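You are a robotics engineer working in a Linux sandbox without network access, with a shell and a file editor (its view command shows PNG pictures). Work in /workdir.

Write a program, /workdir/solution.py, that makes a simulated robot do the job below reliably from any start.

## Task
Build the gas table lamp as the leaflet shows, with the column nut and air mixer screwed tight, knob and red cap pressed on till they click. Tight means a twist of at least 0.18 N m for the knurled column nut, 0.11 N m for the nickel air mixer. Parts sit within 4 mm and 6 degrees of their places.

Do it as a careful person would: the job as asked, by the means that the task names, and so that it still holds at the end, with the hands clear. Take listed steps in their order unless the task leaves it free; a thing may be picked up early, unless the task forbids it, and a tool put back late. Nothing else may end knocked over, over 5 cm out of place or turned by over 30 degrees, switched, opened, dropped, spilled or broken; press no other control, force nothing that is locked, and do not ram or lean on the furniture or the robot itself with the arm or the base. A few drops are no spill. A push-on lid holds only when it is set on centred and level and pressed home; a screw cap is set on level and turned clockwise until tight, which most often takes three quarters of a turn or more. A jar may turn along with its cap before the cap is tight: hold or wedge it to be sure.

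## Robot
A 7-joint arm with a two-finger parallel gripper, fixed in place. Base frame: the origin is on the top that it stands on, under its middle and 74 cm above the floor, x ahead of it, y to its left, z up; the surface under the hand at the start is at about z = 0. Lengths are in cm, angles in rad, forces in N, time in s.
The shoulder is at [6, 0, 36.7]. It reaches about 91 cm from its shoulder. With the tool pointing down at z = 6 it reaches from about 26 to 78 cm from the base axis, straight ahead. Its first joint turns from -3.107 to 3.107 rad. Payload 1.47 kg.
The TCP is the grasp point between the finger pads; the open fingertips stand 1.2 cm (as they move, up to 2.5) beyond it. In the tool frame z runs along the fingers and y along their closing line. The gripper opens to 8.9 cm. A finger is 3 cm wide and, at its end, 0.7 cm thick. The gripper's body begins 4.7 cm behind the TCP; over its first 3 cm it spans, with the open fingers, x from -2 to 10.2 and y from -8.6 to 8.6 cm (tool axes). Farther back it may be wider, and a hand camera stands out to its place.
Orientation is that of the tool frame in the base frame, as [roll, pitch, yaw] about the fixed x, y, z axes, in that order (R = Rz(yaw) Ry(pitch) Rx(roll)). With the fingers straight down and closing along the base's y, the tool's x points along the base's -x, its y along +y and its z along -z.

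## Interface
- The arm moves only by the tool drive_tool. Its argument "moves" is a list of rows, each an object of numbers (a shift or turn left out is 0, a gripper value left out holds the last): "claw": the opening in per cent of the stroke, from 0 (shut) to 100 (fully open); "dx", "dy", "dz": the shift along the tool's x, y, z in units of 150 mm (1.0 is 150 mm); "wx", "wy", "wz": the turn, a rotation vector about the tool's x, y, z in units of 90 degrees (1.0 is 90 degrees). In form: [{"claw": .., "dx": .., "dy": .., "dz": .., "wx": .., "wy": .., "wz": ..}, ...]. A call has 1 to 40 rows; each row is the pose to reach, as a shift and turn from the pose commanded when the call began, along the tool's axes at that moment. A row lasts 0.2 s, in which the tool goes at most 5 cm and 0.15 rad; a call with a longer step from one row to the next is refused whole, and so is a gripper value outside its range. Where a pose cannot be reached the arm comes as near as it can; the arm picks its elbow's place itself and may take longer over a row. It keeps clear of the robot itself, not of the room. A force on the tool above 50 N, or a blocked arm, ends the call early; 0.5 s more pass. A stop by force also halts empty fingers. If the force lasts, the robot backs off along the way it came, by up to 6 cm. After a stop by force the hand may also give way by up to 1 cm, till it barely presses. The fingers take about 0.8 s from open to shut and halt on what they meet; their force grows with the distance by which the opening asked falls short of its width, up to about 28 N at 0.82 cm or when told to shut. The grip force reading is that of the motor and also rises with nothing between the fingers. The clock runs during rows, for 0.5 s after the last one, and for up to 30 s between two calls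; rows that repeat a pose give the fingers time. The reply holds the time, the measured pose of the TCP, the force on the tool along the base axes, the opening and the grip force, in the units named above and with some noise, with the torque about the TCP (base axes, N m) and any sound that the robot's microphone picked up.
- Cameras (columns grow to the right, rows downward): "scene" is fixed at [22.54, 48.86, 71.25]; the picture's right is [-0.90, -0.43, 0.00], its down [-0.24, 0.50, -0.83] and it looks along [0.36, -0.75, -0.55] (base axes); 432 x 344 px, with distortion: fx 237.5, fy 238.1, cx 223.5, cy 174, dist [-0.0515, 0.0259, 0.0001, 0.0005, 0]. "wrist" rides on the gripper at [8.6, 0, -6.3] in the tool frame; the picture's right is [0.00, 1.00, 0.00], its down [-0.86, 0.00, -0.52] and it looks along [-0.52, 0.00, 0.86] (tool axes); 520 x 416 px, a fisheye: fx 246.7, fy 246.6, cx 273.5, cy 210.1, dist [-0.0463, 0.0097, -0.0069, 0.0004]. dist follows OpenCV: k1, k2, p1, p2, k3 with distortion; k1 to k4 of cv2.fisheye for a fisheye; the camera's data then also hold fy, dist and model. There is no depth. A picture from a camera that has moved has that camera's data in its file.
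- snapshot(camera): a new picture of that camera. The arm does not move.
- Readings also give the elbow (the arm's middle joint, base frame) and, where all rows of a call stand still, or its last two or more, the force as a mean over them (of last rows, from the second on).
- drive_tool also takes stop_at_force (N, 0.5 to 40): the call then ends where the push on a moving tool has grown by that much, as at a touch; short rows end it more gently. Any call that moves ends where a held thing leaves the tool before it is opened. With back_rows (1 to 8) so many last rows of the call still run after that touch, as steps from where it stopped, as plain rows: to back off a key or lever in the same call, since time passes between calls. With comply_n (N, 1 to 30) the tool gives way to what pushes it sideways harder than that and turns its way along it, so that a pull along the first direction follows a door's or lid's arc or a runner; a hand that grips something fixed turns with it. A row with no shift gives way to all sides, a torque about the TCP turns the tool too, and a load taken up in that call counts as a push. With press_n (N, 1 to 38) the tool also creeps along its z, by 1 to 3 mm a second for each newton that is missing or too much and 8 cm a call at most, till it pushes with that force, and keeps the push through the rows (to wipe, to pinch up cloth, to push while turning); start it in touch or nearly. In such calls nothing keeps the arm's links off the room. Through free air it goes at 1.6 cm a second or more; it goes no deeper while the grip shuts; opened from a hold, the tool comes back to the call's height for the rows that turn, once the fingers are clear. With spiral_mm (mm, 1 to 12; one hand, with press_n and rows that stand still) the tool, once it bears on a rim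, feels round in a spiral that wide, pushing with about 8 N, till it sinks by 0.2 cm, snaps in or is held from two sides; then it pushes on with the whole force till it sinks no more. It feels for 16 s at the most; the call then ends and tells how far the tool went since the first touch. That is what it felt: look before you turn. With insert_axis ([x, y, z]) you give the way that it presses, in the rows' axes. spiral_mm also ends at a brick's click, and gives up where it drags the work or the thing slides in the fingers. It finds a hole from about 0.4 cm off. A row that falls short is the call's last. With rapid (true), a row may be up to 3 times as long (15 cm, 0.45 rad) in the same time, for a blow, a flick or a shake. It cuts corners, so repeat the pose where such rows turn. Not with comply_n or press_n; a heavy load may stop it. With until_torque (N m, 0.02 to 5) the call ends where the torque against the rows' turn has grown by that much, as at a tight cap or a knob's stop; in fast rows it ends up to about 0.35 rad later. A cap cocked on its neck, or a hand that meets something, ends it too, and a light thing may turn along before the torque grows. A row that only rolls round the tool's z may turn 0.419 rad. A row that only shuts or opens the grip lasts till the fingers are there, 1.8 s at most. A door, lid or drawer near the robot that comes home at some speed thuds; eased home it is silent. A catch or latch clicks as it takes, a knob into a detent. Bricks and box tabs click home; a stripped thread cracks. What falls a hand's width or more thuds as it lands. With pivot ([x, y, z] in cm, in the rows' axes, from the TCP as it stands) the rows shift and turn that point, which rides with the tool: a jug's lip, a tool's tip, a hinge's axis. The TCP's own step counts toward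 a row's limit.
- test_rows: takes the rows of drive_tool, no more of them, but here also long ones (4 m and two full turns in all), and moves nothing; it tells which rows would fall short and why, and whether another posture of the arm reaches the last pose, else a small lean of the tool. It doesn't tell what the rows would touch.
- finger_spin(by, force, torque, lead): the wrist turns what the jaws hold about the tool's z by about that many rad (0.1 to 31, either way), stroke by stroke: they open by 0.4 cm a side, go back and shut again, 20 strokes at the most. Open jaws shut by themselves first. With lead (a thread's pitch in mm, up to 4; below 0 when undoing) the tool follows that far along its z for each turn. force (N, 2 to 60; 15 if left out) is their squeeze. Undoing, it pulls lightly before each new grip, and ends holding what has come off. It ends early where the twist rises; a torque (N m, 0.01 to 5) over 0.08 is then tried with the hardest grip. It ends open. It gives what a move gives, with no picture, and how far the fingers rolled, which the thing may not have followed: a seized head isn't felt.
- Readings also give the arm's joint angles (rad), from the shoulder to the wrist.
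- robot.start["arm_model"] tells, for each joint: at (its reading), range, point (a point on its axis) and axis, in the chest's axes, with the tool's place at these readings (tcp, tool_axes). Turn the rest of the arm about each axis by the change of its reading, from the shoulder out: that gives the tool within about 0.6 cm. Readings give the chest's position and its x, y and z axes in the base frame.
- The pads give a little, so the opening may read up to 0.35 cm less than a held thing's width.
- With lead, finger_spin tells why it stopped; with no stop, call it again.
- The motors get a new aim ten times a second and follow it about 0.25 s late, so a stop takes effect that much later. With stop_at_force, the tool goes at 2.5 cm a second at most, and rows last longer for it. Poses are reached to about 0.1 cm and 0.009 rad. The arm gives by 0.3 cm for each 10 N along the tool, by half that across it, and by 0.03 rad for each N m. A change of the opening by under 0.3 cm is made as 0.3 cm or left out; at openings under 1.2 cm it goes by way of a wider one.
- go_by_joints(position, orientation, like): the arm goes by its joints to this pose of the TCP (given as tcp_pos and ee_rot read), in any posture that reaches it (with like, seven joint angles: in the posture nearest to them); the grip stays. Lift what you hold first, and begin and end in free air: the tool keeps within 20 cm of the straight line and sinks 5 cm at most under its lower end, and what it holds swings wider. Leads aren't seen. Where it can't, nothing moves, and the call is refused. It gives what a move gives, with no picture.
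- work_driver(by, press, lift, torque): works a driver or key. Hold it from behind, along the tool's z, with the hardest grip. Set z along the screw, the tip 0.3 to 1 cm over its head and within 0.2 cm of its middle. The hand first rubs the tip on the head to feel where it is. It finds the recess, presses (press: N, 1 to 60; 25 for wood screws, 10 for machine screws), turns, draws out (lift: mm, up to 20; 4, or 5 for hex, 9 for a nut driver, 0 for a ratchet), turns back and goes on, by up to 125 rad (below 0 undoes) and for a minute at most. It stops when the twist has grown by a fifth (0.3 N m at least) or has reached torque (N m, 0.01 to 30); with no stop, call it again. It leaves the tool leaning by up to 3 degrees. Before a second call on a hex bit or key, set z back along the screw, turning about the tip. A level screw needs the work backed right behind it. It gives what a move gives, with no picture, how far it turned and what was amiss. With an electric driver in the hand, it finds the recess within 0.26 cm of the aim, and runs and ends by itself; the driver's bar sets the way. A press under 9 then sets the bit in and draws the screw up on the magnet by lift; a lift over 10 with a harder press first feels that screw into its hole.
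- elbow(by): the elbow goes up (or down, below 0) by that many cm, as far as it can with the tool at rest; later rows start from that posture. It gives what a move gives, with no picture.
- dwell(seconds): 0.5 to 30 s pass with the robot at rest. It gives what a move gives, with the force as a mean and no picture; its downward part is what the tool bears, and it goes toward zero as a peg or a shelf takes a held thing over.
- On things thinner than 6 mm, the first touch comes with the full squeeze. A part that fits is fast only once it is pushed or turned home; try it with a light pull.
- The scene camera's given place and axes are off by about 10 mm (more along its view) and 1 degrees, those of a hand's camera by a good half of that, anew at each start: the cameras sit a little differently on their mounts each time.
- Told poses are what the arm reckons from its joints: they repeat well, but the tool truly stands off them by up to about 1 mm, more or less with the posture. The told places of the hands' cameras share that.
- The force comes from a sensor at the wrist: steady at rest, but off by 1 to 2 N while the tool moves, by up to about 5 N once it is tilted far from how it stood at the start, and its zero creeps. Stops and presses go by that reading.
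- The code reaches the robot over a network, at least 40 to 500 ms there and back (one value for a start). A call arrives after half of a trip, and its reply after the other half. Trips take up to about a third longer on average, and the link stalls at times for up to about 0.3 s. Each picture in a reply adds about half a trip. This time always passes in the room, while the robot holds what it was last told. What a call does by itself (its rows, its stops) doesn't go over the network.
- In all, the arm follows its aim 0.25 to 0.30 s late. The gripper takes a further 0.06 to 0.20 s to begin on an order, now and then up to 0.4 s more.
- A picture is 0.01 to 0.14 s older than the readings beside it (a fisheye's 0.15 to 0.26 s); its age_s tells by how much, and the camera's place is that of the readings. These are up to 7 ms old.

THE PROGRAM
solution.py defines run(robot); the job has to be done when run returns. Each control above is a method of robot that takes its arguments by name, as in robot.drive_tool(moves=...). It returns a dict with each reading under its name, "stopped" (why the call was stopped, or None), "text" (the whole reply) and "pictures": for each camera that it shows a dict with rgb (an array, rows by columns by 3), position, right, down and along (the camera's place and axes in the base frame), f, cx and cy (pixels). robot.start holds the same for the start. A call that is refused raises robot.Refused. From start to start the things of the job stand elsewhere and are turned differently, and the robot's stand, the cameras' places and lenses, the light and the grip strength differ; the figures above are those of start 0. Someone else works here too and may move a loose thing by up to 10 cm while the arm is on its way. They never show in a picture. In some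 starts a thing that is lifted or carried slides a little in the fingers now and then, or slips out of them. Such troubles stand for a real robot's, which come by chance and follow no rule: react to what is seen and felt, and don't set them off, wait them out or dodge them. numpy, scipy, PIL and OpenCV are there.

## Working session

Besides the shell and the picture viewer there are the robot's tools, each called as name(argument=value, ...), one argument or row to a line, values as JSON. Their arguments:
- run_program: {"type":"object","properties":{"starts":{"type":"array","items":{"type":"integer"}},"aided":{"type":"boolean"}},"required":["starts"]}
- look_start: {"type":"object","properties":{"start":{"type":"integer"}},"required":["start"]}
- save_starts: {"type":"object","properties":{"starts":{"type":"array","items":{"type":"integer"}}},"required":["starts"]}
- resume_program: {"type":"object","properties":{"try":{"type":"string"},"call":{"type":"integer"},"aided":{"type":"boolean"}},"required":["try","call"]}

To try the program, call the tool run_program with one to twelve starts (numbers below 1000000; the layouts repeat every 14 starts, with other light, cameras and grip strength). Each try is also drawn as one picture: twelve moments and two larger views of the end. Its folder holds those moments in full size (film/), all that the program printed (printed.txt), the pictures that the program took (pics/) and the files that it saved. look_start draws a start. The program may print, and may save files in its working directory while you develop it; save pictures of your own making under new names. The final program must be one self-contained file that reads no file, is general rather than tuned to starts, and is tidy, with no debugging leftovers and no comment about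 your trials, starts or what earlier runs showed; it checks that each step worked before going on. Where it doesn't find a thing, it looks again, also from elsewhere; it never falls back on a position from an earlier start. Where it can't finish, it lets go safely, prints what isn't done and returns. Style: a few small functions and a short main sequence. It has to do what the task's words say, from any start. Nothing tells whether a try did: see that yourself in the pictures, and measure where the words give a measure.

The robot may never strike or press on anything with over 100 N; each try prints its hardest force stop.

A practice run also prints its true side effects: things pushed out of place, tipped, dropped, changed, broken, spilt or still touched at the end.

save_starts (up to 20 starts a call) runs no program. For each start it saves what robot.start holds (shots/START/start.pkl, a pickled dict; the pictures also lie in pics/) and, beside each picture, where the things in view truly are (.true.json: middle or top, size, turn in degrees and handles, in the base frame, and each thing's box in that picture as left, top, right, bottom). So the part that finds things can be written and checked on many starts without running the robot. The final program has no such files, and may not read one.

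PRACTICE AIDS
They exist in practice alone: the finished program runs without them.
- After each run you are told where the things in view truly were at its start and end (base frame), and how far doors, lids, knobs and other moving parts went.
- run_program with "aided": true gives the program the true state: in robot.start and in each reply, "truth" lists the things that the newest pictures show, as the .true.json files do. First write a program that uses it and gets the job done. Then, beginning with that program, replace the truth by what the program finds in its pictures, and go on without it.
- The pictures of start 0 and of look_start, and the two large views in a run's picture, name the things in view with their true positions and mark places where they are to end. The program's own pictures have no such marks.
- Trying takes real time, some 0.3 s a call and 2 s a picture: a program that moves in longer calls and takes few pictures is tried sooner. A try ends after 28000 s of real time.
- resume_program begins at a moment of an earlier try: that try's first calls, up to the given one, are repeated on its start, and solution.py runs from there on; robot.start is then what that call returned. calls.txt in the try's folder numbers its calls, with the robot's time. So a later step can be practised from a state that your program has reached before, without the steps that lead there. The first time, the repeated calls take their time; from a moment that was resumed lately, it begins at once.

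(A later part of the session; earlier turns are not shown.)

View /workdir/runs/002_start1/pics/000_wrist.png

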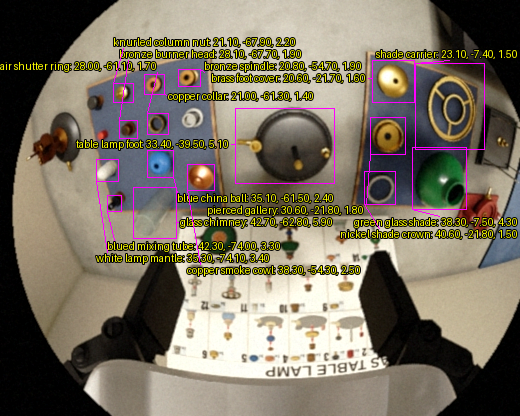

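View /workdir/runs/002_start1/pics/000_scene.png

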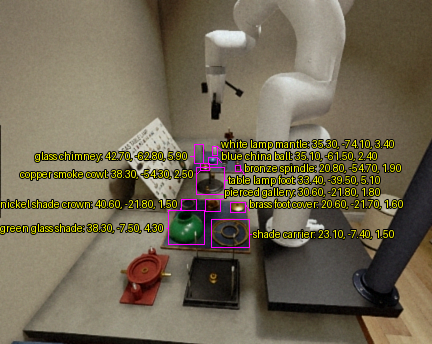

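```bash
cd /workdir; mkdir -p v; cat > m1.py <<'E'
import pickle,cv2,numpy as np,json
ims=[];sc=[]
for s in range(14):
    d=pickle.load(open(f'shots/{s}/start.pkl','rb'))
    ims.append(d['pictures']['wrist']['rgb'][...,::-1]); sc.append(d['pictures']['scene']['rgb'][...,::-1])
    w=d['pictures']['wrist']
    print(s,d['tcp_pos'],d['ee_rot'],d['joint angles'],w['position']-d['tcp_pos'],w['along'],w['f'],w['cx'],w['cy'],w['dist'],w['rgb'].shape,d['chest position'])
ims+= [ims[0]*0]*2
for k in range(2):
    cv2.imwrite(f'v/w{k}.png',np.vstack([np.hstack([cv2.resize(x,(520,416)) for x in ims[k*8+r*3:k*8+r*3+3]]+([] if len(ims[k*8+r*3:k*8+r*3+3])==3 else [ims[0]*0])) for r in range(3)]))
cv2.imwrite('v/a.png',cv2.resize(ims[0],None,fx=3,fy=3,interpolation=cv2.INTER_CUBIC))
T={}
for s in range(14):
    for c in ['wrist','scene']:
        for t in json.load(open(f'shots/{s}/pics/000_{c}.true.json'))['things']:
            T.setdefault(t['name'],{})[s]=t
for n in T:
    print(n)
    for s,t in T[n].items(): print('   ',s,{k:v for k,v in t.items() if k not in('name','box')}.values())
E
python m1.py
```

```text
0 [34.35, -29.17, 35.29] [-3.142, 0.0, 3.141] [-0.862, -0.227, 0.056, 2.206, 0.014, 1.162, 2.33] [-8.63  0.07  6.35] [ 5.184e-01 -1.000e-04 -8.551e-01] 246.7 273.5 210.1 [-0.0463  0.0097 -0.0069  0.0004] (416, 520, 3) [-0.01, -0.02, 36.69]
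1 [30.41, -41.32, 33.5] [3.142, 0.0, -3.141] [-1.044, 0.03, 0.007, 1.983, 0.0, 1.129, 2.105] [-8.6   0.03  6.35] [ 5.161e-01  3.000e-04 -8.566e-01] 246.7 273.5 210.1 [-0.0463  0.0097 -0.0069  0.0004] (416, 520, 3) [0.01, -0.01, 36.69]
2 [-4.96, -35.47, 37.9] [3.141, 0.0, 3.141] [-1.986, -0.363, 0.099, 2.251, 0.038, 1.251, 1.237] [-8.57  0.05  6.32] [ 5.161e-01 -2.000e-04 -8.566e-01] 246.7 273.5 210.1 [-0.0463  0.0097 -0.0069  0.0004] (416, 520, 3) [0.01, -0.01, 36.71]
3 [28.81, -29.4, 35.62] [3.141, 0.0, -3.14] [-1.005, -0.349, 0.082, 2.304, 0.03, 1.185, 2.203] [-8.62  0.    6.37] [ 5.180e-01  3.000e-04 -8.553e-01] 246.7 273.5 210.1 [-0.0463  0.0097 -0.0069  0.0004] (416, 520, 3) [-0.01, 0.0, 36.7]
4 [9.8, -43.59, 32.82] [-3.142, 0.0, -3.141] [-1.52, -0.105, 0.035, 2.154, 0.005, 1.091, 1.653] [-8.6   0.02  6.36] [ 0.5181 -0.002  -0.8554] 246.7 273.5 210.1 [-0.0463  0.0097 -0.0069  0.0004] (416, 520, 3) [-0.01, 0.01, 36.7]
5 [-8.45, -51.33, 29.81] [-3.14, 0.002, 3.142] [-1.796, 0.236, -0.054, 1.833, 0.016, 1.073, 1.285] [-8.63  0.02  6.34] [ 0.5185 -0.0012 -0.8551] 246.7 273.5 210.1 [-0.0463  0.0097 -0.0069  0.0004] (416, 520, 3) [-0.0, 0.01, 36.7]
6 [39.42, -31.48, 33.91] [3.141, 0.002, -3.14] [-0.799, -0.042, 0.044, 2.054, 0.002, 1.127, 2.384] [-8.59  0.04  6.36] [ 5.170e-01  7.000e-04 -8.559e-01] 246.7 273.5 210.1 [-0.0463  0.0097 -0.0069  0.0004] (416, 520, 3) [-0.02, -0.01, 36.71]
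7 [42.09, -19.26, 35.34] [3.141, 0.0, -3.14] [-1.051, -0.253, 0.513, 2.194, 0.134, 1.173, 2.536] [-8.64  0.01  6.35] [ 0.5175  0.0023 -0.8557] 246.7 273.5 210.1 [-0.0463  0.0097 -0.0069  0.0004] (416, 520, 3) [0.01, -0.0, 36.71]
8 [45.2, -10.07, 31.99] [-3.138, 0.0, -3.138] [-1.799, -0.942, 1.194, 2.21, 0.857, 1.456, 2.19] [-8.61  0.02  6.38] [ 5.167e-01  1.000e-04 -8.562e-01] 246.7 273.5 210.1 [-0.0463  0.0097 -0.0069  0.0004] (416, 520, 3) [-0.01, -0.01, 36.7]
9 [34.53, -29.55, 33.14] [3.14, -0.002, -3.14] [-0.871, -0.194, 0.063, 2.236, 0.014, 1.101, 2.327] [-8.59 -0.01  6.37] [ 5.156e-01  3.000e-04 -8.568e-01] 246.7 273.5 210.1 [-0.0463  0.0097 -0.0069  0.0004] (416, 520, 3) [0.01, 0.01, 36.7]
10 [31.87, -18.1, 29.16] [3.141, -0.002, -3.14] [-0.906, -0.515, 0.276, 2.609, 0.155, 1.038, 2.398] [-8.6   0.03  6.42] [ 0.5158  0.0013 -0.8567] 246.7 273.5 210.1 [-0.0463  0.0097 -0.0069  0.0004] (416, 520, 3) [-0.01, -0.0, 36.7]
11 [-2.84, -40.3, 37.52] [-3.141, 0.0, 3.141] [-1.874, -0.216, 0.08, 2.131, 0.019, 1.229, 1.34] [-8.59  0.02  6.35] [ 5.183e-01  5.000e-04 -8.552e-01] 246.7 273.5 210.1 [-0.0463  0.0097 -0.0069  0.0004] (416, 520, 3) [0.0, -0.02, 36.71]
12 [5.96, -50.51, 36.84] [3.142, 0.0, -3.14] [-1.538, 0.096, -0.037, 1.808, 0.003, 1.239, 1.564] [-8.62  0.02  6.37] [ 0.5169  0.0014 -0.8561] 246.7 273.5 210.1 [-0.0463  0.0097 -0.0069  0.0004] (416, 520, 3) [0.0, 0.0, 36.7]
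13 [-0.61, -42.43, 32.41] [3.141, 0.0, -3.14] [-1.792, -0.127, 0.065, 2.189, 0.009, 1.08, 1.407] [-8.62  0.04  6.38] [ 5.166e-01  8.000e-04 -8.562e-01] 246.7 273.5 210.1 [-0.0463  0.0097 -0.0069  0.0004] (416, 520, 3) [0.01, -0.01, 36.69]
table lamp foot
    0 dict_values([[33.2, -40.5, 5.1], [16.0, 13.2, 10.2], -91.0, 0, [0.0, 10.2]])
    1 dict_values([[33.4, -39.5, 5.1], [16.0, 13.2, 10.2], -97.0, 0, [0.0, 10.2]])
    2 dict_values([[34.1, -39.3, 5.1], [16.0, 13.2, 10.2], -97.0, 0, [0.0, 10.2]])
    3 dict_values([[34.4, -38.5, 5.1], [16.0, 13.2, 10.2], -82.0, 0, [0.0, 10.2]])
    4 dict_values([[33.7, -33.4, 5.1], [16.0, 13.2, 10.2], -85.0, 0, [0.0, 10.2]])
    5 dict_values([[31.1, -38.9, 5.1], [16.0, 13.2, 10.2], -85.0, 0, [0.0, 10.2]])
    6 dict_values([[32.8, -38.2, 5.1], [16.0, 13.2, 10.2], -92.0, 0, [0.0, 10.2]])
    7 dict_values([[34.3, -39.3, 5.1], [16.0, 13.2, 10.2], -84.0, 0, [0.0, 10.2]])
    8 dict_values([[34.0, -38.9, 5.1], [16.0, 13.2, 10.2], -101.0, 0, [0.0, 10.2]])
    9 dict_values([[25.8, -40.0, 5.1], [16.0, 13.2, 10.2], -93.0, 0, [0.0, 10.2]])
    10 dict_values([[30.3, -39.2, 5.1], [16.0, 13.2, 10.2], -88.0, 0, [0.0, 10.2]])
    11 dict_values([[30.6, -38.4, 5.1], [16.0, 13.2, 10.2], -87.0, 0, [0.0, 10.2]])
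    12 dict_values([[32.4, -39.2, 5.1], [16.0, 13.2, 10.2], -93.0, 0, [0.0, 10.2]])
    13 dict_values([[29.7, -38.8, 5.1], [16.0, 13.2, 10.2], -89.0, 0, [0.0, 10.2]])
brass foot cover
    0 dict_values([[19.0, -22.6, 1.6], [5.8, 5.8, 1.4], -97.0, 0, [0.9, 2.3]])
    1 dict_values([[20.6, -21.7, 1.6], [5.8, 5.8, 1.4], -90.0, 0, [0.9, 2.3]])
    2 dict_values([[21.4, -22.3, 1.6], [5.8, 5.8, 1.4], -89.0, 0, [0.9, 2.3]])
    3 dict_values([[19.8, -21.5, 1.6], [5.8, 5.8, 1.4], -93.0, 0, [0.9, 2.3]])
    4 dict_values([[20.4, -18.6, 1.6], [5.8, 5.8, 1.4], -90.0, 0, [0.9, 2.3]])
    5 dict_values([[21.3, -22.3, 1.6], [5.8, 5.8, 1.4], -88.0, 0, [0.9, 2.3]])
    6 dict_values([[21.4, -21.4, 1.6], [5.8, 5.8, 1.4], -89.0, 0, [0.9, 2.3]])
    7 dict_values([[20.5, -21.6, 1.6], [5.8, 5.8, 1.4], -90.0, 0, [0.9, 2.3]])
    8 dict_values([[21.3, -22.8, 1.6], [5.8, 5.8, 1.4], -85.0, 0, [0.9, 2.3]])
    9 dict_values([[16.8, -22.8, 1.6], [5.8, 5.8, 1.4], -90.0, 0, [0.9, 2.3]])
    10 dict_values([[20.3, -22.2, 1.6], [5.8, 5.8, 1.4], -91.0, 0, [0.9, 2.3]])
    11 dict_values([[21.1, -21.5, 1.6], [5.8, 5.8, 1.4], -90.0, 0, [0.9, 2.3]])
    12 dict_values([[20.7, -23.8, 1.6], [5.8, 5.8, 1.4], -91.0, 0, [0.9, 2.3]])
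    13 dict_values([[20.8, -22.8, 1.6], [5.8, 5.8, 1.4], -85.0, 0, [0.9, 2.3]])
bronze spindle
    0 dict_values([[19.2, -53.7, 1.9], [2.6, 2.6, 2.0], -90.0, 0, [0.9, 2.9]])
    1 dict_values([[20.8, -54.7, 1.9], [2.6, 2.6, 2.0], -89.0, 0, [0.9, 2.9]])
    2 dict_values([[20.6, -54.7, 1.9], [2.6, 2.6, 2.0], -92.0, 0, [0.9, 2.9]])
    3 dict_values([[20.5, -53.1, 1.9], [2.6, 2.6, 2.0], -93.0, 0, [0.9, 2.9]])
    4 dict_values([[20.1, -47.9, 1.9], [2.6, 2.6, 2.0], -88.0, 0, [0.9, 2.9]])
    5 dict_values([[21.3, -54.0, 1.9], [2.6, 2.6, 2.0], -90.0, 0, [0.9, 2.9]])
    6 dict_values([[19.9, -53.4, 1.9], [2.6, 2.6, 2.0], -87.0, 0, [0.9, 2.9]])
    7 dict_values([[21.3, -54.0, 1.9], [2.6, 2.6, 2.0], -90.0, 0, [0.9, 2.9]])
    8 dict_values([[21.3, -54.0, 1.9], [2.6, 2.6, 2.0], -90.0, 0, [0.9, 2.9]])
    9 dict_values([[16.3, -54.0, 1.9], [2.6, 2.6, 2.0], -90.0, 0, [0.9, 2.9]])
    10 dict_values([[20.6, -54.0, 1.9], [2.6, 2.6, 2.0], -92.0, 0, [0.9, 2.9]])
    11 dict_values([[20.9, -54.5, 1.9], [2.6, 2.6, 2.0], -92.0, 0, [0.9, 2.9]])
    12 dict_values([[21.3, -54.0, 1.9], [2.6, 2.6, 2.0], -90.0, 0, [0.9, 2.9]])
    13 dict_values([[21.3, -54.0, 1.9], [2.6, 2.6, 2.0], -90.0, 0, [0.9, 2.9]])
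blue china ball
    0 dict_values([[33.3, -61.0, 2.4], [4.6, 4.6, 3.0], -90.0, 0, [0.9, 3.9]])
    1 dict_values([[35.1, -61.5, 2.4], [4.6, 4.6, 3.0], -89.0, 0, [0.9, 3.9]])
    2 dict_values([[34.5, -62.4, 2.4], [4.6, 4.6, 3.0], -92.0, 0, [0.9, 3.9]])
    3 dict_values([[34.1, -61.1, 2.4], [4.6, 4.6, 3.0], -93.0, 0, [0.9, 3.9]])
    4 dict_values([[34.4, -54.8, 2.4], [4.6, 4.6, 3.0], -88.0, 0, [0.9, 3.9]])
    5 dict_values([[35.4, -61.2, 2.4], [4.6, 4.6, 3.0], -90.0, 0, [0.9, 3.9]])
    6 dict_values([[34.4, -59.8, 2.4], [4.6, 4.6, 3.0], -87.0, 0, [0.9, 3.9]])
    7 dict_values([[35.4, -61.2, 2.4], [4.6, 4.6, 3.0], -90.0, 0, [0.9, 3.9]])
    8 dict_values([[35.4, -61.2, 2.4], [4.6, 4.6, 3.0], -90.0, 0, [0.9, 3.9]])
    9 dict_values([[30.4, -61.2, 2.4], [4.6, 4.6, 3.0], -90.0, 0, [0.9, 3.9]])
    10 dict_values([[34.5, -61.6, 2.4], [4.6, 4.6, 3.0], -92.0, 0, [0.9, 3.9]])
    11 dict_values([[34.8, -62.1, 2.4], [4.6, 4.6, 3.0], -92.0, 0, [0.9, 3.9]])
    12 dict_values([[35.4, -61.2, 2.4], [4.6, 4.6, 3.0], -90.0, 0, [0.9, 3.9]])
    13 dict_values([[35.4, -61.2, 2.4], [4.6, 4.6, 3.0], -90.0, 0, [0.9, 3.9]])
copper collar
    0 dict_values([[19.2, -60.3, 1.4], [2.8, 2.8, 1.0], -90.0, 0, [0.9, 1.9]])
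    1 dict_values([[21.0, -61.3, 1.4], [2.8, 2.8, 1.0], -89.0, 0, [0.9, 1.9]])
    2 dict_values([[20.4, -61.3, 1.4], [2.8, 2.8, 1.0], -92.0, 0, [0.9, 1.9]])
    3 dict_values([[20.1, -59.7, 1.4], [2.8, 2.8, 1.0], -93.0, 0, [0.9, 1.9]])
    4 dict_values([[20.3, -54.5, 1.4], [2.8, 2.8, 1.0], -88.0, 0, [0.9, 1.9]])
    5 dict_values([[21.3, -60.6, 1.4], [2.8, 2.8, 1.0], -90.0, 0, [0.9, 1.9]])
    6 dict_values([[20.3, -60.0, 1.4], [2.8, 2.8, 1.0], -87.0, 0, [0.9, 1.9]])
    7 dict_values([[21.3, -60.6, 1.4], [2.8, 2.8, 1.0], -90.0, 0, [0.9, 1.9]])
    8 dict_values([[21.3, -60.6, 1.4], [2.8, 2.8, 1.0], -90.0, 0, [0.9, 1.9]])
    9 dict_values([[16.3, -60.6, 1.4], [2.8, 2.8, 1.0], -90.0, 0, [0.9, 1.9]])
    10 dict_values([[20.4, -60.6, 1.4], [2.8, 2.8, 1.0], -92.0, 0, [0.9, 1.9]])
    11 dict_values([[20.7, -61.1, 1.4], [2.8, 2.8, 1.0], -92.0, 0, [0.9, 1.9]])
    12 dict_values([[21.3, -60.6, 1.4], [2.8, 2.8, 1.0], -90.0, 0, [0.9, 1.9]])
    13 dict_values([[21.3, -60.6, 1.4], [2.8, 2.8, 1.0], -90.0, 0, [0.9, 1.9]])
air shutter ring
    0 dict_values([[26.2, -60.3, 1.7], [3.0, 3.0, 1.6], -90.0, 0, [0.9, 2.5]])
    1 dict_values([[28.0, -61.1, 1.7], [3.0, 3.0, 1.6], -89.0, 0, [0.9, 2.5]])
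    2 dict_values([[27.4, -61.5, 1.7], [3.0, 3.0, 1.6], -92.0, 0, [0.9, 2.5]])
    3 dict_values([[27.1, -60.1, 1.7], [3.0, 3.0, 1.6], -93.0, 0, [0.9, 2.5]])
    4 dict_values([[27.3, -54.4, 1.7], [3.0, 3.0, 1.6], -88.0, 0, [0.9, 2.5]])
    5 dict_values([[28.3, -60.6, 1.7], [3.0, 3.0, 1.6], -90.0, 0, [0.9, 2.5]])
    6 dict_values([[27.3, -59.6, 1.7], [3.0, 3.0, 1.6], -87.0, 0, [0.9, 2.5]])
    7 dict_values([[28.3, -60.6, 1.7], [3.0, 3.0, 1.6], -90.0, 0, [0.9, 2.5]])
    8 dict_values([[28.3, -60.6, 1.7], [3.0, 3.0, 1.6], -90.0, 0, [0.9, 2.5]])
    9 dict_values([[23.3, -60.6, 1.7], [3.0, 3.0, 1.6], -90.0, 0, [0.9, 2.5]])
    10 dict_values([[27.4, -60.8, 1.7], [3.0, 3.0, 1.6], -92.0, 0, [0.9, 2.5]])
    11 dict_values([[27.7, -61.3, 1.7], [3.0, 3.0, 1.6], -92.0, 0, [0.9, 2.5]])
    12 dict_values([[28.3, -60.6, 1.7], [3.0, 3.0, 1.6], -90.0, 0, [0.9, 2.5]])
    13 dict_values([[28.3, -60.6, 1.7], [3.0, 3.0, 1.6], -90.0, 0, [0.9, 2.5]])
blued mixing tube
    0 dict_values([[40.1, -73.6, 3.3], [2.4, 2.4, 4.8], -90.0, 0, [0.9, 5.7]])
    1 dict_values([[42.3, -74.0, 3.3], [2.4, 2.4, 4.8], -89.0, 0, [0.9, 5.7]])
    2 dict_values([[40.9, -75.2, 3.3], [2.4, 2.4, 4.8], -92.0, 0, [0.9, 5.7]])
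    3 dict_values([[40.4, -74.0, 3.3], [2.4, 2.4, 4.8], -93.0, 0, [0.9, 5.7]])
    4 dict_values([[41.6, -67.2, 3.3], [2.4, 2.4, 4.8], -88.0, 0, [0.9, 5.7]])
    5 dict_values([[42.3, -73.8, 3.3], [2.4, 2.4, 4.8], -90.0, 0, [0.9, 5.7]])
    6 dict_values([[42.1, -72.0, 3.3], [2.4, 2.4, 4.8], -87.0, 0, [0.9, 5.7]])
    7 dict_values([[42.3, -73.8, 3.3], [2.4, 2.4, 4.8], -90.0, 0, [0.9, 5.7]])
    8 dict_values([[42.3, -73.8, 3.3], [2.4, 2.4, 4.8], -90.0, 0, [0.9, 5.7]])
    9 dict_values([[37.3, -73.8, 3.3], [2.4, 2.4, 4.8], -90.0, 0, [0.9, 5.7]])
    10 dict_values([[41.0, -74.4, 3.3], [2.4, 2.4, 4.8], -92.0, 0, [0.9, 5.7]])
    11 dict_values([[41.3, -74.9, 3.3], [2.4, 2.4, 4.8], -92.0, 0, [0.9, 5.7]])
    12 dict_values([[42.3, -73.8, 3.3], [2.4, 2.4, 4.8], -90.0, 0, [0.9, 5.7]])
pierced gallery
    0 dict_values([[29.0, -23.7, 1.8], [5.9, 5.9, 1.6], -97.0, 0, [0.9, 2.6]])
    1 dict_values([[30.6, -21.8, 1.8], [5.9, 5.9, 1.6], -90.0, 0, [0.9, 2.6]])
    2 dict_values([[31.4, -22.1, 1.8], [5.9, 5.9, 1.6], -89.0, 0, [0.9, 2.6]])
    3 dict_values([[29.8, -22.1, 1.8], [5.9, 5.9, 1.6], -93.0, 0, [0.9, 2.6]])
    4 dict_values([[30.4, -18.5, 1.8], [5.9, 5.9, 1.6], -90.0, 0, [0.9, 2.6]])
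    5 dict_values([[31.3, -21.9, 1.8], [5.9, 5.9, 1.6], -88.0, 0, [0.9, 2.6]])
    6 dict_values([[31.4, -21.2, 1.8], [5.9, 5.9, 1.6], -89.0, 0, [0.9, 2.6]])
    7 dict_values([[30.5, -21.6, 1.8], [5.9, 5.9, 1.6], -90.0, 0, [0.9, 2.6]])
    8 dict_values([[31.3, -22.0, 1.8], [5.9, 5.9, 1.6], -85.0, 0, [0.9, 2.6]])
    9 dict_values([[26.8, -22.8, 1.8], [5.9, 5.9, 1.6], -90.0, 0, [0.9, 2.6]])
    10 dict_values([[30.3, -22.4, 1.8], [5.9, 5.9, 1.6], -91.0, 0, [0.9, 2.6]])
    11 dict_values([[31.1, -21.4, 1.8], [5.9, 5.9, 1.6], -90.0, 0, [0.9, 2.6]])
    12 dict_values([[30.7, -23.9, 1.8], [5.9, 5.9, 1.6], -91.0, 0, [0.9, 2.6]])
    13 dict_values([[30.8, -22.0, 1.8], [5.9, 5.9, 1.6], -85.0, 0, [0.9, 2.6]])
bronze burner head
    0 dict_values([[26.2, -66.9, 1.9], [2.7, 2.7, 2.0], -90.0, 0, [0.9, 2.9]])
    1 dict_values([[28.1, -67.7, 1.9], [2.7, 2.7, 2.0], -89.0, 0, [0.9, 2.9]])
    2 dict_values([[27.2, -68.1, 1.9], [2.7, 2.7, 2.0], -92.0, 0, [0.9, 2.9]])
    3 dict_values([[26.7, -66.7, 1.9], [2.7, 2.7, 2.0], -93.0, 0, [0.9, 2.9]])
    4 dict_values([[27.4, -60.9, 1.9], [2.7, 2.7, 2.0], -88.0, 0, [0.9, 2.9]])
    5 dict_values([[28.3, -67.2, 1.9], [2.7, 2.7, 2.0], -90.0, 0, [0.9, 2.9]])
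    6 dict_values([[27.7, -66.2, 1.9], [2.7, 2.7, 2.0], -87.0, 0, [0.9, 2.9]])
    7 dict_values([[28.3, -67.2, 1.9], [2.7, 2.7, 2.0], -90.0, 0, [0.9, 2.9]])
    8 dict_values([[28.3, -67.2, 1.9], [2.7, 2.7, 2.0], -90.0, 0, [0.9, 2.9]])
    9 dict_values([[23.3, -67.2, 1.9], [2.7, 2.7, 2.0], -90.0, 0, [0.9, 2.9]])
    10 dict_values([[27.2, -67.4, 1.9], [2.7, 2.7, 2.0], -92.0, 0, [0.9, 2.9]])
    11 dict_values([[27.5, -67.9, 1.9], [2.7, 2.7, 2.0], -92.0, 0, [0.9, 2.9]])
    12 dict_values([[28.3, -67.2, 1.9], [2.7, 2.7, 2.0], -90.0, 0, [0.9, 2.9]])
    13 dict_values([[28.3, -67.2, 1.9], [2.7, 2.7, 2.0], -90.0, 0, [0.9, 2.9]])
white lamp mantle
    0 dict_values([[33.1, -73.6, 3.4], [2.7, 2.7, 5.0], -90.0, 0, [0.9, 5.9]])
    1 dict_values([[35.3, -74.1, 3.4], [2.7, 2.7, 5.0], -89.0, 0, [0.9, 5.9]])
    2 dict_values([[33.9, -75.0, 3.4], [2.7, 2.7, 5.0], -92.0, 0, [0.9, 5.9]])
    3 dict_values([[33.4, -73.7, 3.4], [2.7, 2.7, 5.0], -93.0, 0, [0.9, 5.9]])
    4 dict_values([[34.6, -67.4, 3.4], [2.7, 2.7, 5.0], -88.0, 0, [0.9, 5.9]])
    5 dict_values([[35.3, -73.8, 3.4], [2.7, 2.7, 5.0], -90.0, 0, [0.9, 5.9]])
    6 dict_values([[35.1, -72.4, 3.4], [2.7, 2.7, 5.0], -87.0, 0, [0.9, 5.9]])
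    7 dict_values([[35.3, -73.8, 3.4], [2.7, 2.7, 5.0], -90.0, 0, [0.9, 5.9]])
    8 dict_values([[35.3, -73.8, 3.4], [2.7, 2.7, 5.0], -90.0, 0, [0.9, 5.9]])
    9 dict_values([[30.3, -73.8, 3.4], [2.7, 2.7, 5.0], -90.0, 0, [0.9, 5.9]])
    10 dict_values([[34.0, -74.2, 3.4], [2.7, 2.7, 5.0], -92.0, 0, [0.9, 5.9]])
    11 dict_values([[34.3, -74.7, 3.4], [2.7, 2.7, 5.0], -92.0, 0, [0.9, 5.9]])
    12 dict_values([[35.3, -73.8, 3.4], [2.7, 2.7, 5.0], -90.0, 0, [0.9, 5.9]])
    13 dict_values([[35.3, -73.8, 3.4], [2.7, 2.7, 5.0], -90.0, 0, [0.9, 5.9]])
shade carrier
    0 dict_values([[23.1, -8.6, 1.5], [13.0, 13.0, 1.1], -97.0, 0, [0.9, 2.0]])
    1 dict_values([[23.1, -7.4, 1.5], [13.0, 13.0, 1.1], -90.0, 0, [0.9, 2.0]])
    2 dict_values([[23.5, -7.9, 1.5], [13.0, 13.0, 1.1], -89.0, 0, [0.9, 2.0]])
    3 dict_values([[23.0, -7.4, 1.5], [13.0, 13.0, 1.1], -93.0, 0, [0.9, 2.0]])
    4 dict_values([[22.7, -4.3, 1.5], [13.0, 13.0, 1.1], -90.0, 0, [0.9, 2.0]])
    5 dict_values([[23.2, -7.9, 1.5], [13.0, 13.0, 1.1], -88.0, 0, [0.9, 2.0]])
    6 dict_values([[23.6, -7.1, 1.5], [13.0, 13.0, 1.1], -89.0, 0, [0.9, 2.0]])
    7 dict_values([[23.0, -7.3, 1.5], [13.0, 13.0, 1.1], -90.0, 0, [0.9, 2.0]])
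    8 dict_values([[22.5, -8.4, 1.5], [13.0, 13.0, 1.1], -85.0, 0, [0.9, 2.0]])
    9 dict_values([[19.2, -8.5, 1.5], [13.0, 13.0, 1.1], -90.0, 0, [0.9, 2.0]])
    10 dict_values([[23.0, -7.9, 1.5], [13.0, 13.0, 1.1], -91.0, 0, [0.9, 2.0]])
    11 dict_values([[23.5, -7.2, 1.5], [13.0, 13.0, 1.1], -90.0, 0, [0.9, 2.0]])
    12 dict_values([[23.3, -9.5, 1.5], [13.0, 13.0, 1.1], -91.0, 0, [0.9, 2.0]])
    13 dict_values([[22.0, -8.4, 1.5], [13.0, 13.0, 1.1], -85.0, 0, [0.9, 2.0]])
glass chimney
    0 dict_values([[40.9, -62.4, 5.9], [4.4, 4.4, 10.0], -90.0, 0, [0.9, 10.9]])
    1 dict_values([[42.7, -62.8, 5.9], [4.4, 4.4, 10.0], -89.0, 0, [0.9, 10.9]])
    2 dict_values([[42.0, -64.0, 5.9], [4.4, 4.4, 10.0], -92.0, 0, [0.9, 10.9]])
    3 dict_values([[41.7, -62.9, 5.9], [4.4, 4.4, 10.0], -93.0, 0, [0.9, 10.9]])
    4 dict_values([[42.0, -56.0, 5.9], [4.4, 4.4, 10.0], -88.0, 0, [0.9, 10.9]])
    5 dict_values([[43.0, -62.6, 5.9], [4.4, 4.4, 10.0], -90.0, 0, [0.9, 10.9]])
    6 dict_values([[42.1, -60.7, 5.9], [4.4, 4.4, 10.0], -87.0, 0, [0.9, 10.9]])
    7 dict_values([[43.0, -62.6, 5.9], [4.4, 4.4, 10.0], -90.0, 0, [0.9, 10.9]])
    8 dict_values([[43.0, -62.6, 5.9], [4.4, 4.4, 10.0], -90.0, 0, [0.9, 10.9]])
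    9 dict_values([[38.0, -62.6, 5.9], [4.4, 4.4, 10.0], -90.0, 0, [0.9, 10.9]])
    10 dict_values([[42.0, -63.3, 5.9], [4.4, 4.4, 10.0], -92.0, 0, [0.9, 10.9]])
    11 dict_values([[42.3, -63.7, 5.9], [4.4, 4.4, 10.0], -92.0, 0, [0.9, 10.9]])
    12 dict_values([[43.0, -62.6, 5.9], [4.4, 4.4, 10.0], -90.0, 0, [0.9, 10.9]])
    13 dict_values([[43.0, -62.6, 5.9], [4.4, 4.4, 10.0], -90.0, 0, [0.9, 10.9]])
green glass shade
    0 dict_values([[38.2, -10.4, 4.3], [12.3, 12.3, 6.8], -97.0, 0, [0.9, 7.7]])
    1 dict_values([[38.3, -7.5, 4.3], [12.3, 12.3, 6.8], -90.0, 0, [0.9, 7.7]])
    2 dict_values([[38.7, -7.7, 4.3], [12.3, 12.3, 6.8], -89.0, 0, [0.9, 7.7]])
    3 dict_values([[38.2, -8.3, 4.3], [12.3, 12.3, 6.8], -93.0, 0, [0.9, 7.7]])
    4 dict_values([[37.9, -4.2, 4.3], [12.3, 12.3, 6.8], -90.0, 0, [0.9, 7.7]])
    5 dict_values([[38.4, -7.4, 4.3], [12.3, 12.3, 6.8], -88.0, 0, [0.9, 7.7]])
    6 dict_values([[38.8, -6.8, 4.3], [12.3, 12.3, 6.8], -89.0, 0, [0.9, 7.7]])
    7 dict_values([[38.2, -7.4, 4.3], [12.3, 12.3, 6.8], -90.0, 0, [0.9, 7.7]])
    8 dict_values([[37.6, -7.1, 4.3], [12.3, 12.3, 6.8], -85.0, 0, [0.9, 7.7]])
    9 dict_values([[34.4, -8.5, 4.3], [12.3, 12.3, 6.8], -90.0, 0, [0.9, 7.7]])
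    10 dict_values([[38.2, -8.2, 4.3], [12.3, 12.3, 6.8], -91.0, 0, [0.9, 7.7]])
    11 dict_values([[38.7, -7.1, 4.3], [12.3, 12.3, 6.8], -90.0, 0, [0.9, 7.7]])
    12 dict_values([[38.5, -9.7, 4.3], [12.3, 12.3, 6.8], -91.0, 0, [0.9, 7.7]])
    13 dict_values([[37.2, -7.1, 4.3], [12.3, 12.3, 6.8], -85.0, 0, [0.9, 7.7]])
nickel shade crown
    0 dict_values([[38.9, -24.9, 1.5], [5.9, 5.9, 1.2], -97.0, 0, [0.9, 2.1]])
    1 dict_values([[40.6, -21.8, 1.5], [5.9, 5.9, 1.2], -90.0, 0, [0.9, 2.1]])
    2 dict_values([[41.4, -21.9, 1.5], [5.9, 5.9, 1.2], -89.0, 0, [0.9, 2.1]])
    3 dict_values([[39.8, -22.7, 1.5], [5.9, 5.9, 1.2], -93.0, 0, [0.9, 2.1]])
    4 dict_values([[40.4, -18.5, 1.5], [5.9, 5.9, 1.2], -90.0, 0, [0.9, 2.1]])
    5 dict_values([[41.3, -21.6, 1.5], [5.9, 5.9, 1.2], -88.0, 0, [0.9, 2.1]])
    6 dict_values([[41.4, -21.1, 1.5], [5.9, 5.9, 1.2], -89.0, 0, [0.9, 2.1]])
    7 dict_values([[40.5, -21.7, 1.5], [5.9, 5.9, 1.2], -90.0, 0, [0.9, 2.1]])
    8 dict_values([[41.2, -21.1, 1.5], [5.9, 5.9, 1.2], -85.0, 0, [0.9, 2.1]])
    9 dict_values([[36.8, -22.8, 1.5], [5.9, 5.9, 1.2], -90.0, 0, [0.9, 2.1]])
    10 dict_values([[40.3, -22.6, 1.5], [5.9, 5.9, 1.2], -91.0, 0, [0.9, 2.1]])
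    11 dict_values([[41.1, -21.4, 1.5], [5.9, 5.9, 1.2], -90.0, 0, [0.9, 2.1]])
    12 dict_values([[40.7, -24.1, 1.5], [5.9, 5.9, 1.2], -91.0, 0, [0.9, 2.1]])
    13 dict_values([[40.8, -21.2, 1.5], [5.9, 5.9, 1.2], -85.0, 0, [0.9, 2.1]])
copper smoke cowl
    0 dict_values([[36.7, -53.8, 2.5], [4.8, 4.8, 3.2], -90.0, 0, [0.9, 4.1]])
    1 dict_values([[38.3, -54.3, 2.5], [4.8, 4.8, 3.2], -89.0, 0, [0.9, 4.1]])
    2 dict_values([[38.1, -55.3, 2.5], [4.8, 4.8, 3.2], -92.0, 0, [0.9, 4.1]])
    3 dict_values([[37.9, -54.1, 2.5], [4.8, 4.8, 3.2], -93.0, 0, [0.9, 4.1]])
    4 dict_values([[37.6, -47.5, 2.5], [4.8, 4.8, 3.2], -88.0, 0, [0.9, 4.1]])
    5 dict_values([[38.8, -54.0, 2.5], [4.8, 4.8, 3.2], -90.0, 0, [0.9, 4.1]])
    6 dict_values([[37.4, -52.4, 2.5], [4.8, 4.8, 3.2], -87.0, 0, [0.9, 4.1]])
    7 dict_values([[38.8, -54.0, 2.5], [4.8, 4.8, 3.2], -90.0, 0, [0.9, 4.1]])
    8 dict_values([[38.8, -54.0, 2.5], [4.8, 4.8, 3.2], -90.0, 0, [0.9, 4.1]])
    9 dict_values([[33.8, -54.0, 2.5], [4.8, 4.8, 3.2], -90.0, 0, [0.9, 4.1]])
    10 dict_values([[38.1, -54.5, 2.5], [4.8, 4.8, 3.2], -92.0, 0, [0.9, 4.1]])
    11 dict_values([[38.4, -55.0, 2.5], [4.8, 4.8, 3.2], -92.0, 0, [0.9, 4.1]])
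    12 dict_values([[38.8, -54.0, 2.5], [4.8, 4.8, 3.2], -90.0, 0, [0.9, 4.1]])
    13 dict_values([[38.8, -54.0, 2.5], [4.8, 4.8, 3.2], -90.0, 0, [0.9, 4.1]])
knurled column nut
    0 dict_values([[19.2, -66.9, 2.2], [2.6, 2.6, 2.6], -90.0, 0, [0.9, 3.5]])
    1 dict_values([[21.1, -67.9, 2.2], [2.6, 2.6, 2.6], -89.0, 0, [0.9, 3.5]])
    2 dict_values([[20.2, -67.9, 2.2], [2.6, 2.6, 2.6], -92.0, 0, [0.9, 3.5]])
    3 dict_values([[19.7, -66.3, 2.2], [2.6, 2.6, 2.6], -93.0, 0, [0.9, 3.5]])
    4 dict_values([[20.4, -61.1, 2.2], [2.6, 2.6, 2.6], -88.0, 0, [0.9, 3.5]])
    5 dict_values([[21.3, -67.2, 2.2], [2.6, 2.6, 2.6], -90.0, 0, [0.9, 3.5]])
    6 dict_values([[20.7, -66.6, 2.2], [2.6, 2.6, 2.6], -87.0, 0, [0.9, 3.5]])
    7 dict_values([[21.3, -67.2, 2.2], [2.6, 2.6, 2.6], -90.0, 0, [0.9, 3.5]])
    8 dict_values([[21.3, -67.2, 2.2], [2.6, 2.6, 2.6], -90.0, 0, [0.9, 3.5]])
    9 dict_values([[16.3, -67.2, 2.2], [2.6, 2.6, 2.6], -90.0, 0, [0.9, 3.5]])
    10 dict_values([[20.2, -67.2, 2.2], [2.6, 2.6, 2.6], -92.0, 0, [0.9, 3.5]])
    11 dict_values([[20.5, -67.7, 2.2], [2.6, 2.6, 2.6], -92.0, 0, [0.9, 3.5]])
    12 dict_values([[21.3, -67.2, 2.2], [2.6, 2.6, 2.6], -90.0, 0, [0.9, 3.5]])
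    13 dict_values([[21.3, -67.2, 2.2], [2.6, 2.6, 2.6], -90.0, 0, [0.9, 3.5]])
nickel air mixer
    13 dict_values([[28.3, -54.0, 2.3], [3.2, 3.2, 2.8], -90.0, 0, [0.9, 3.7]])
```

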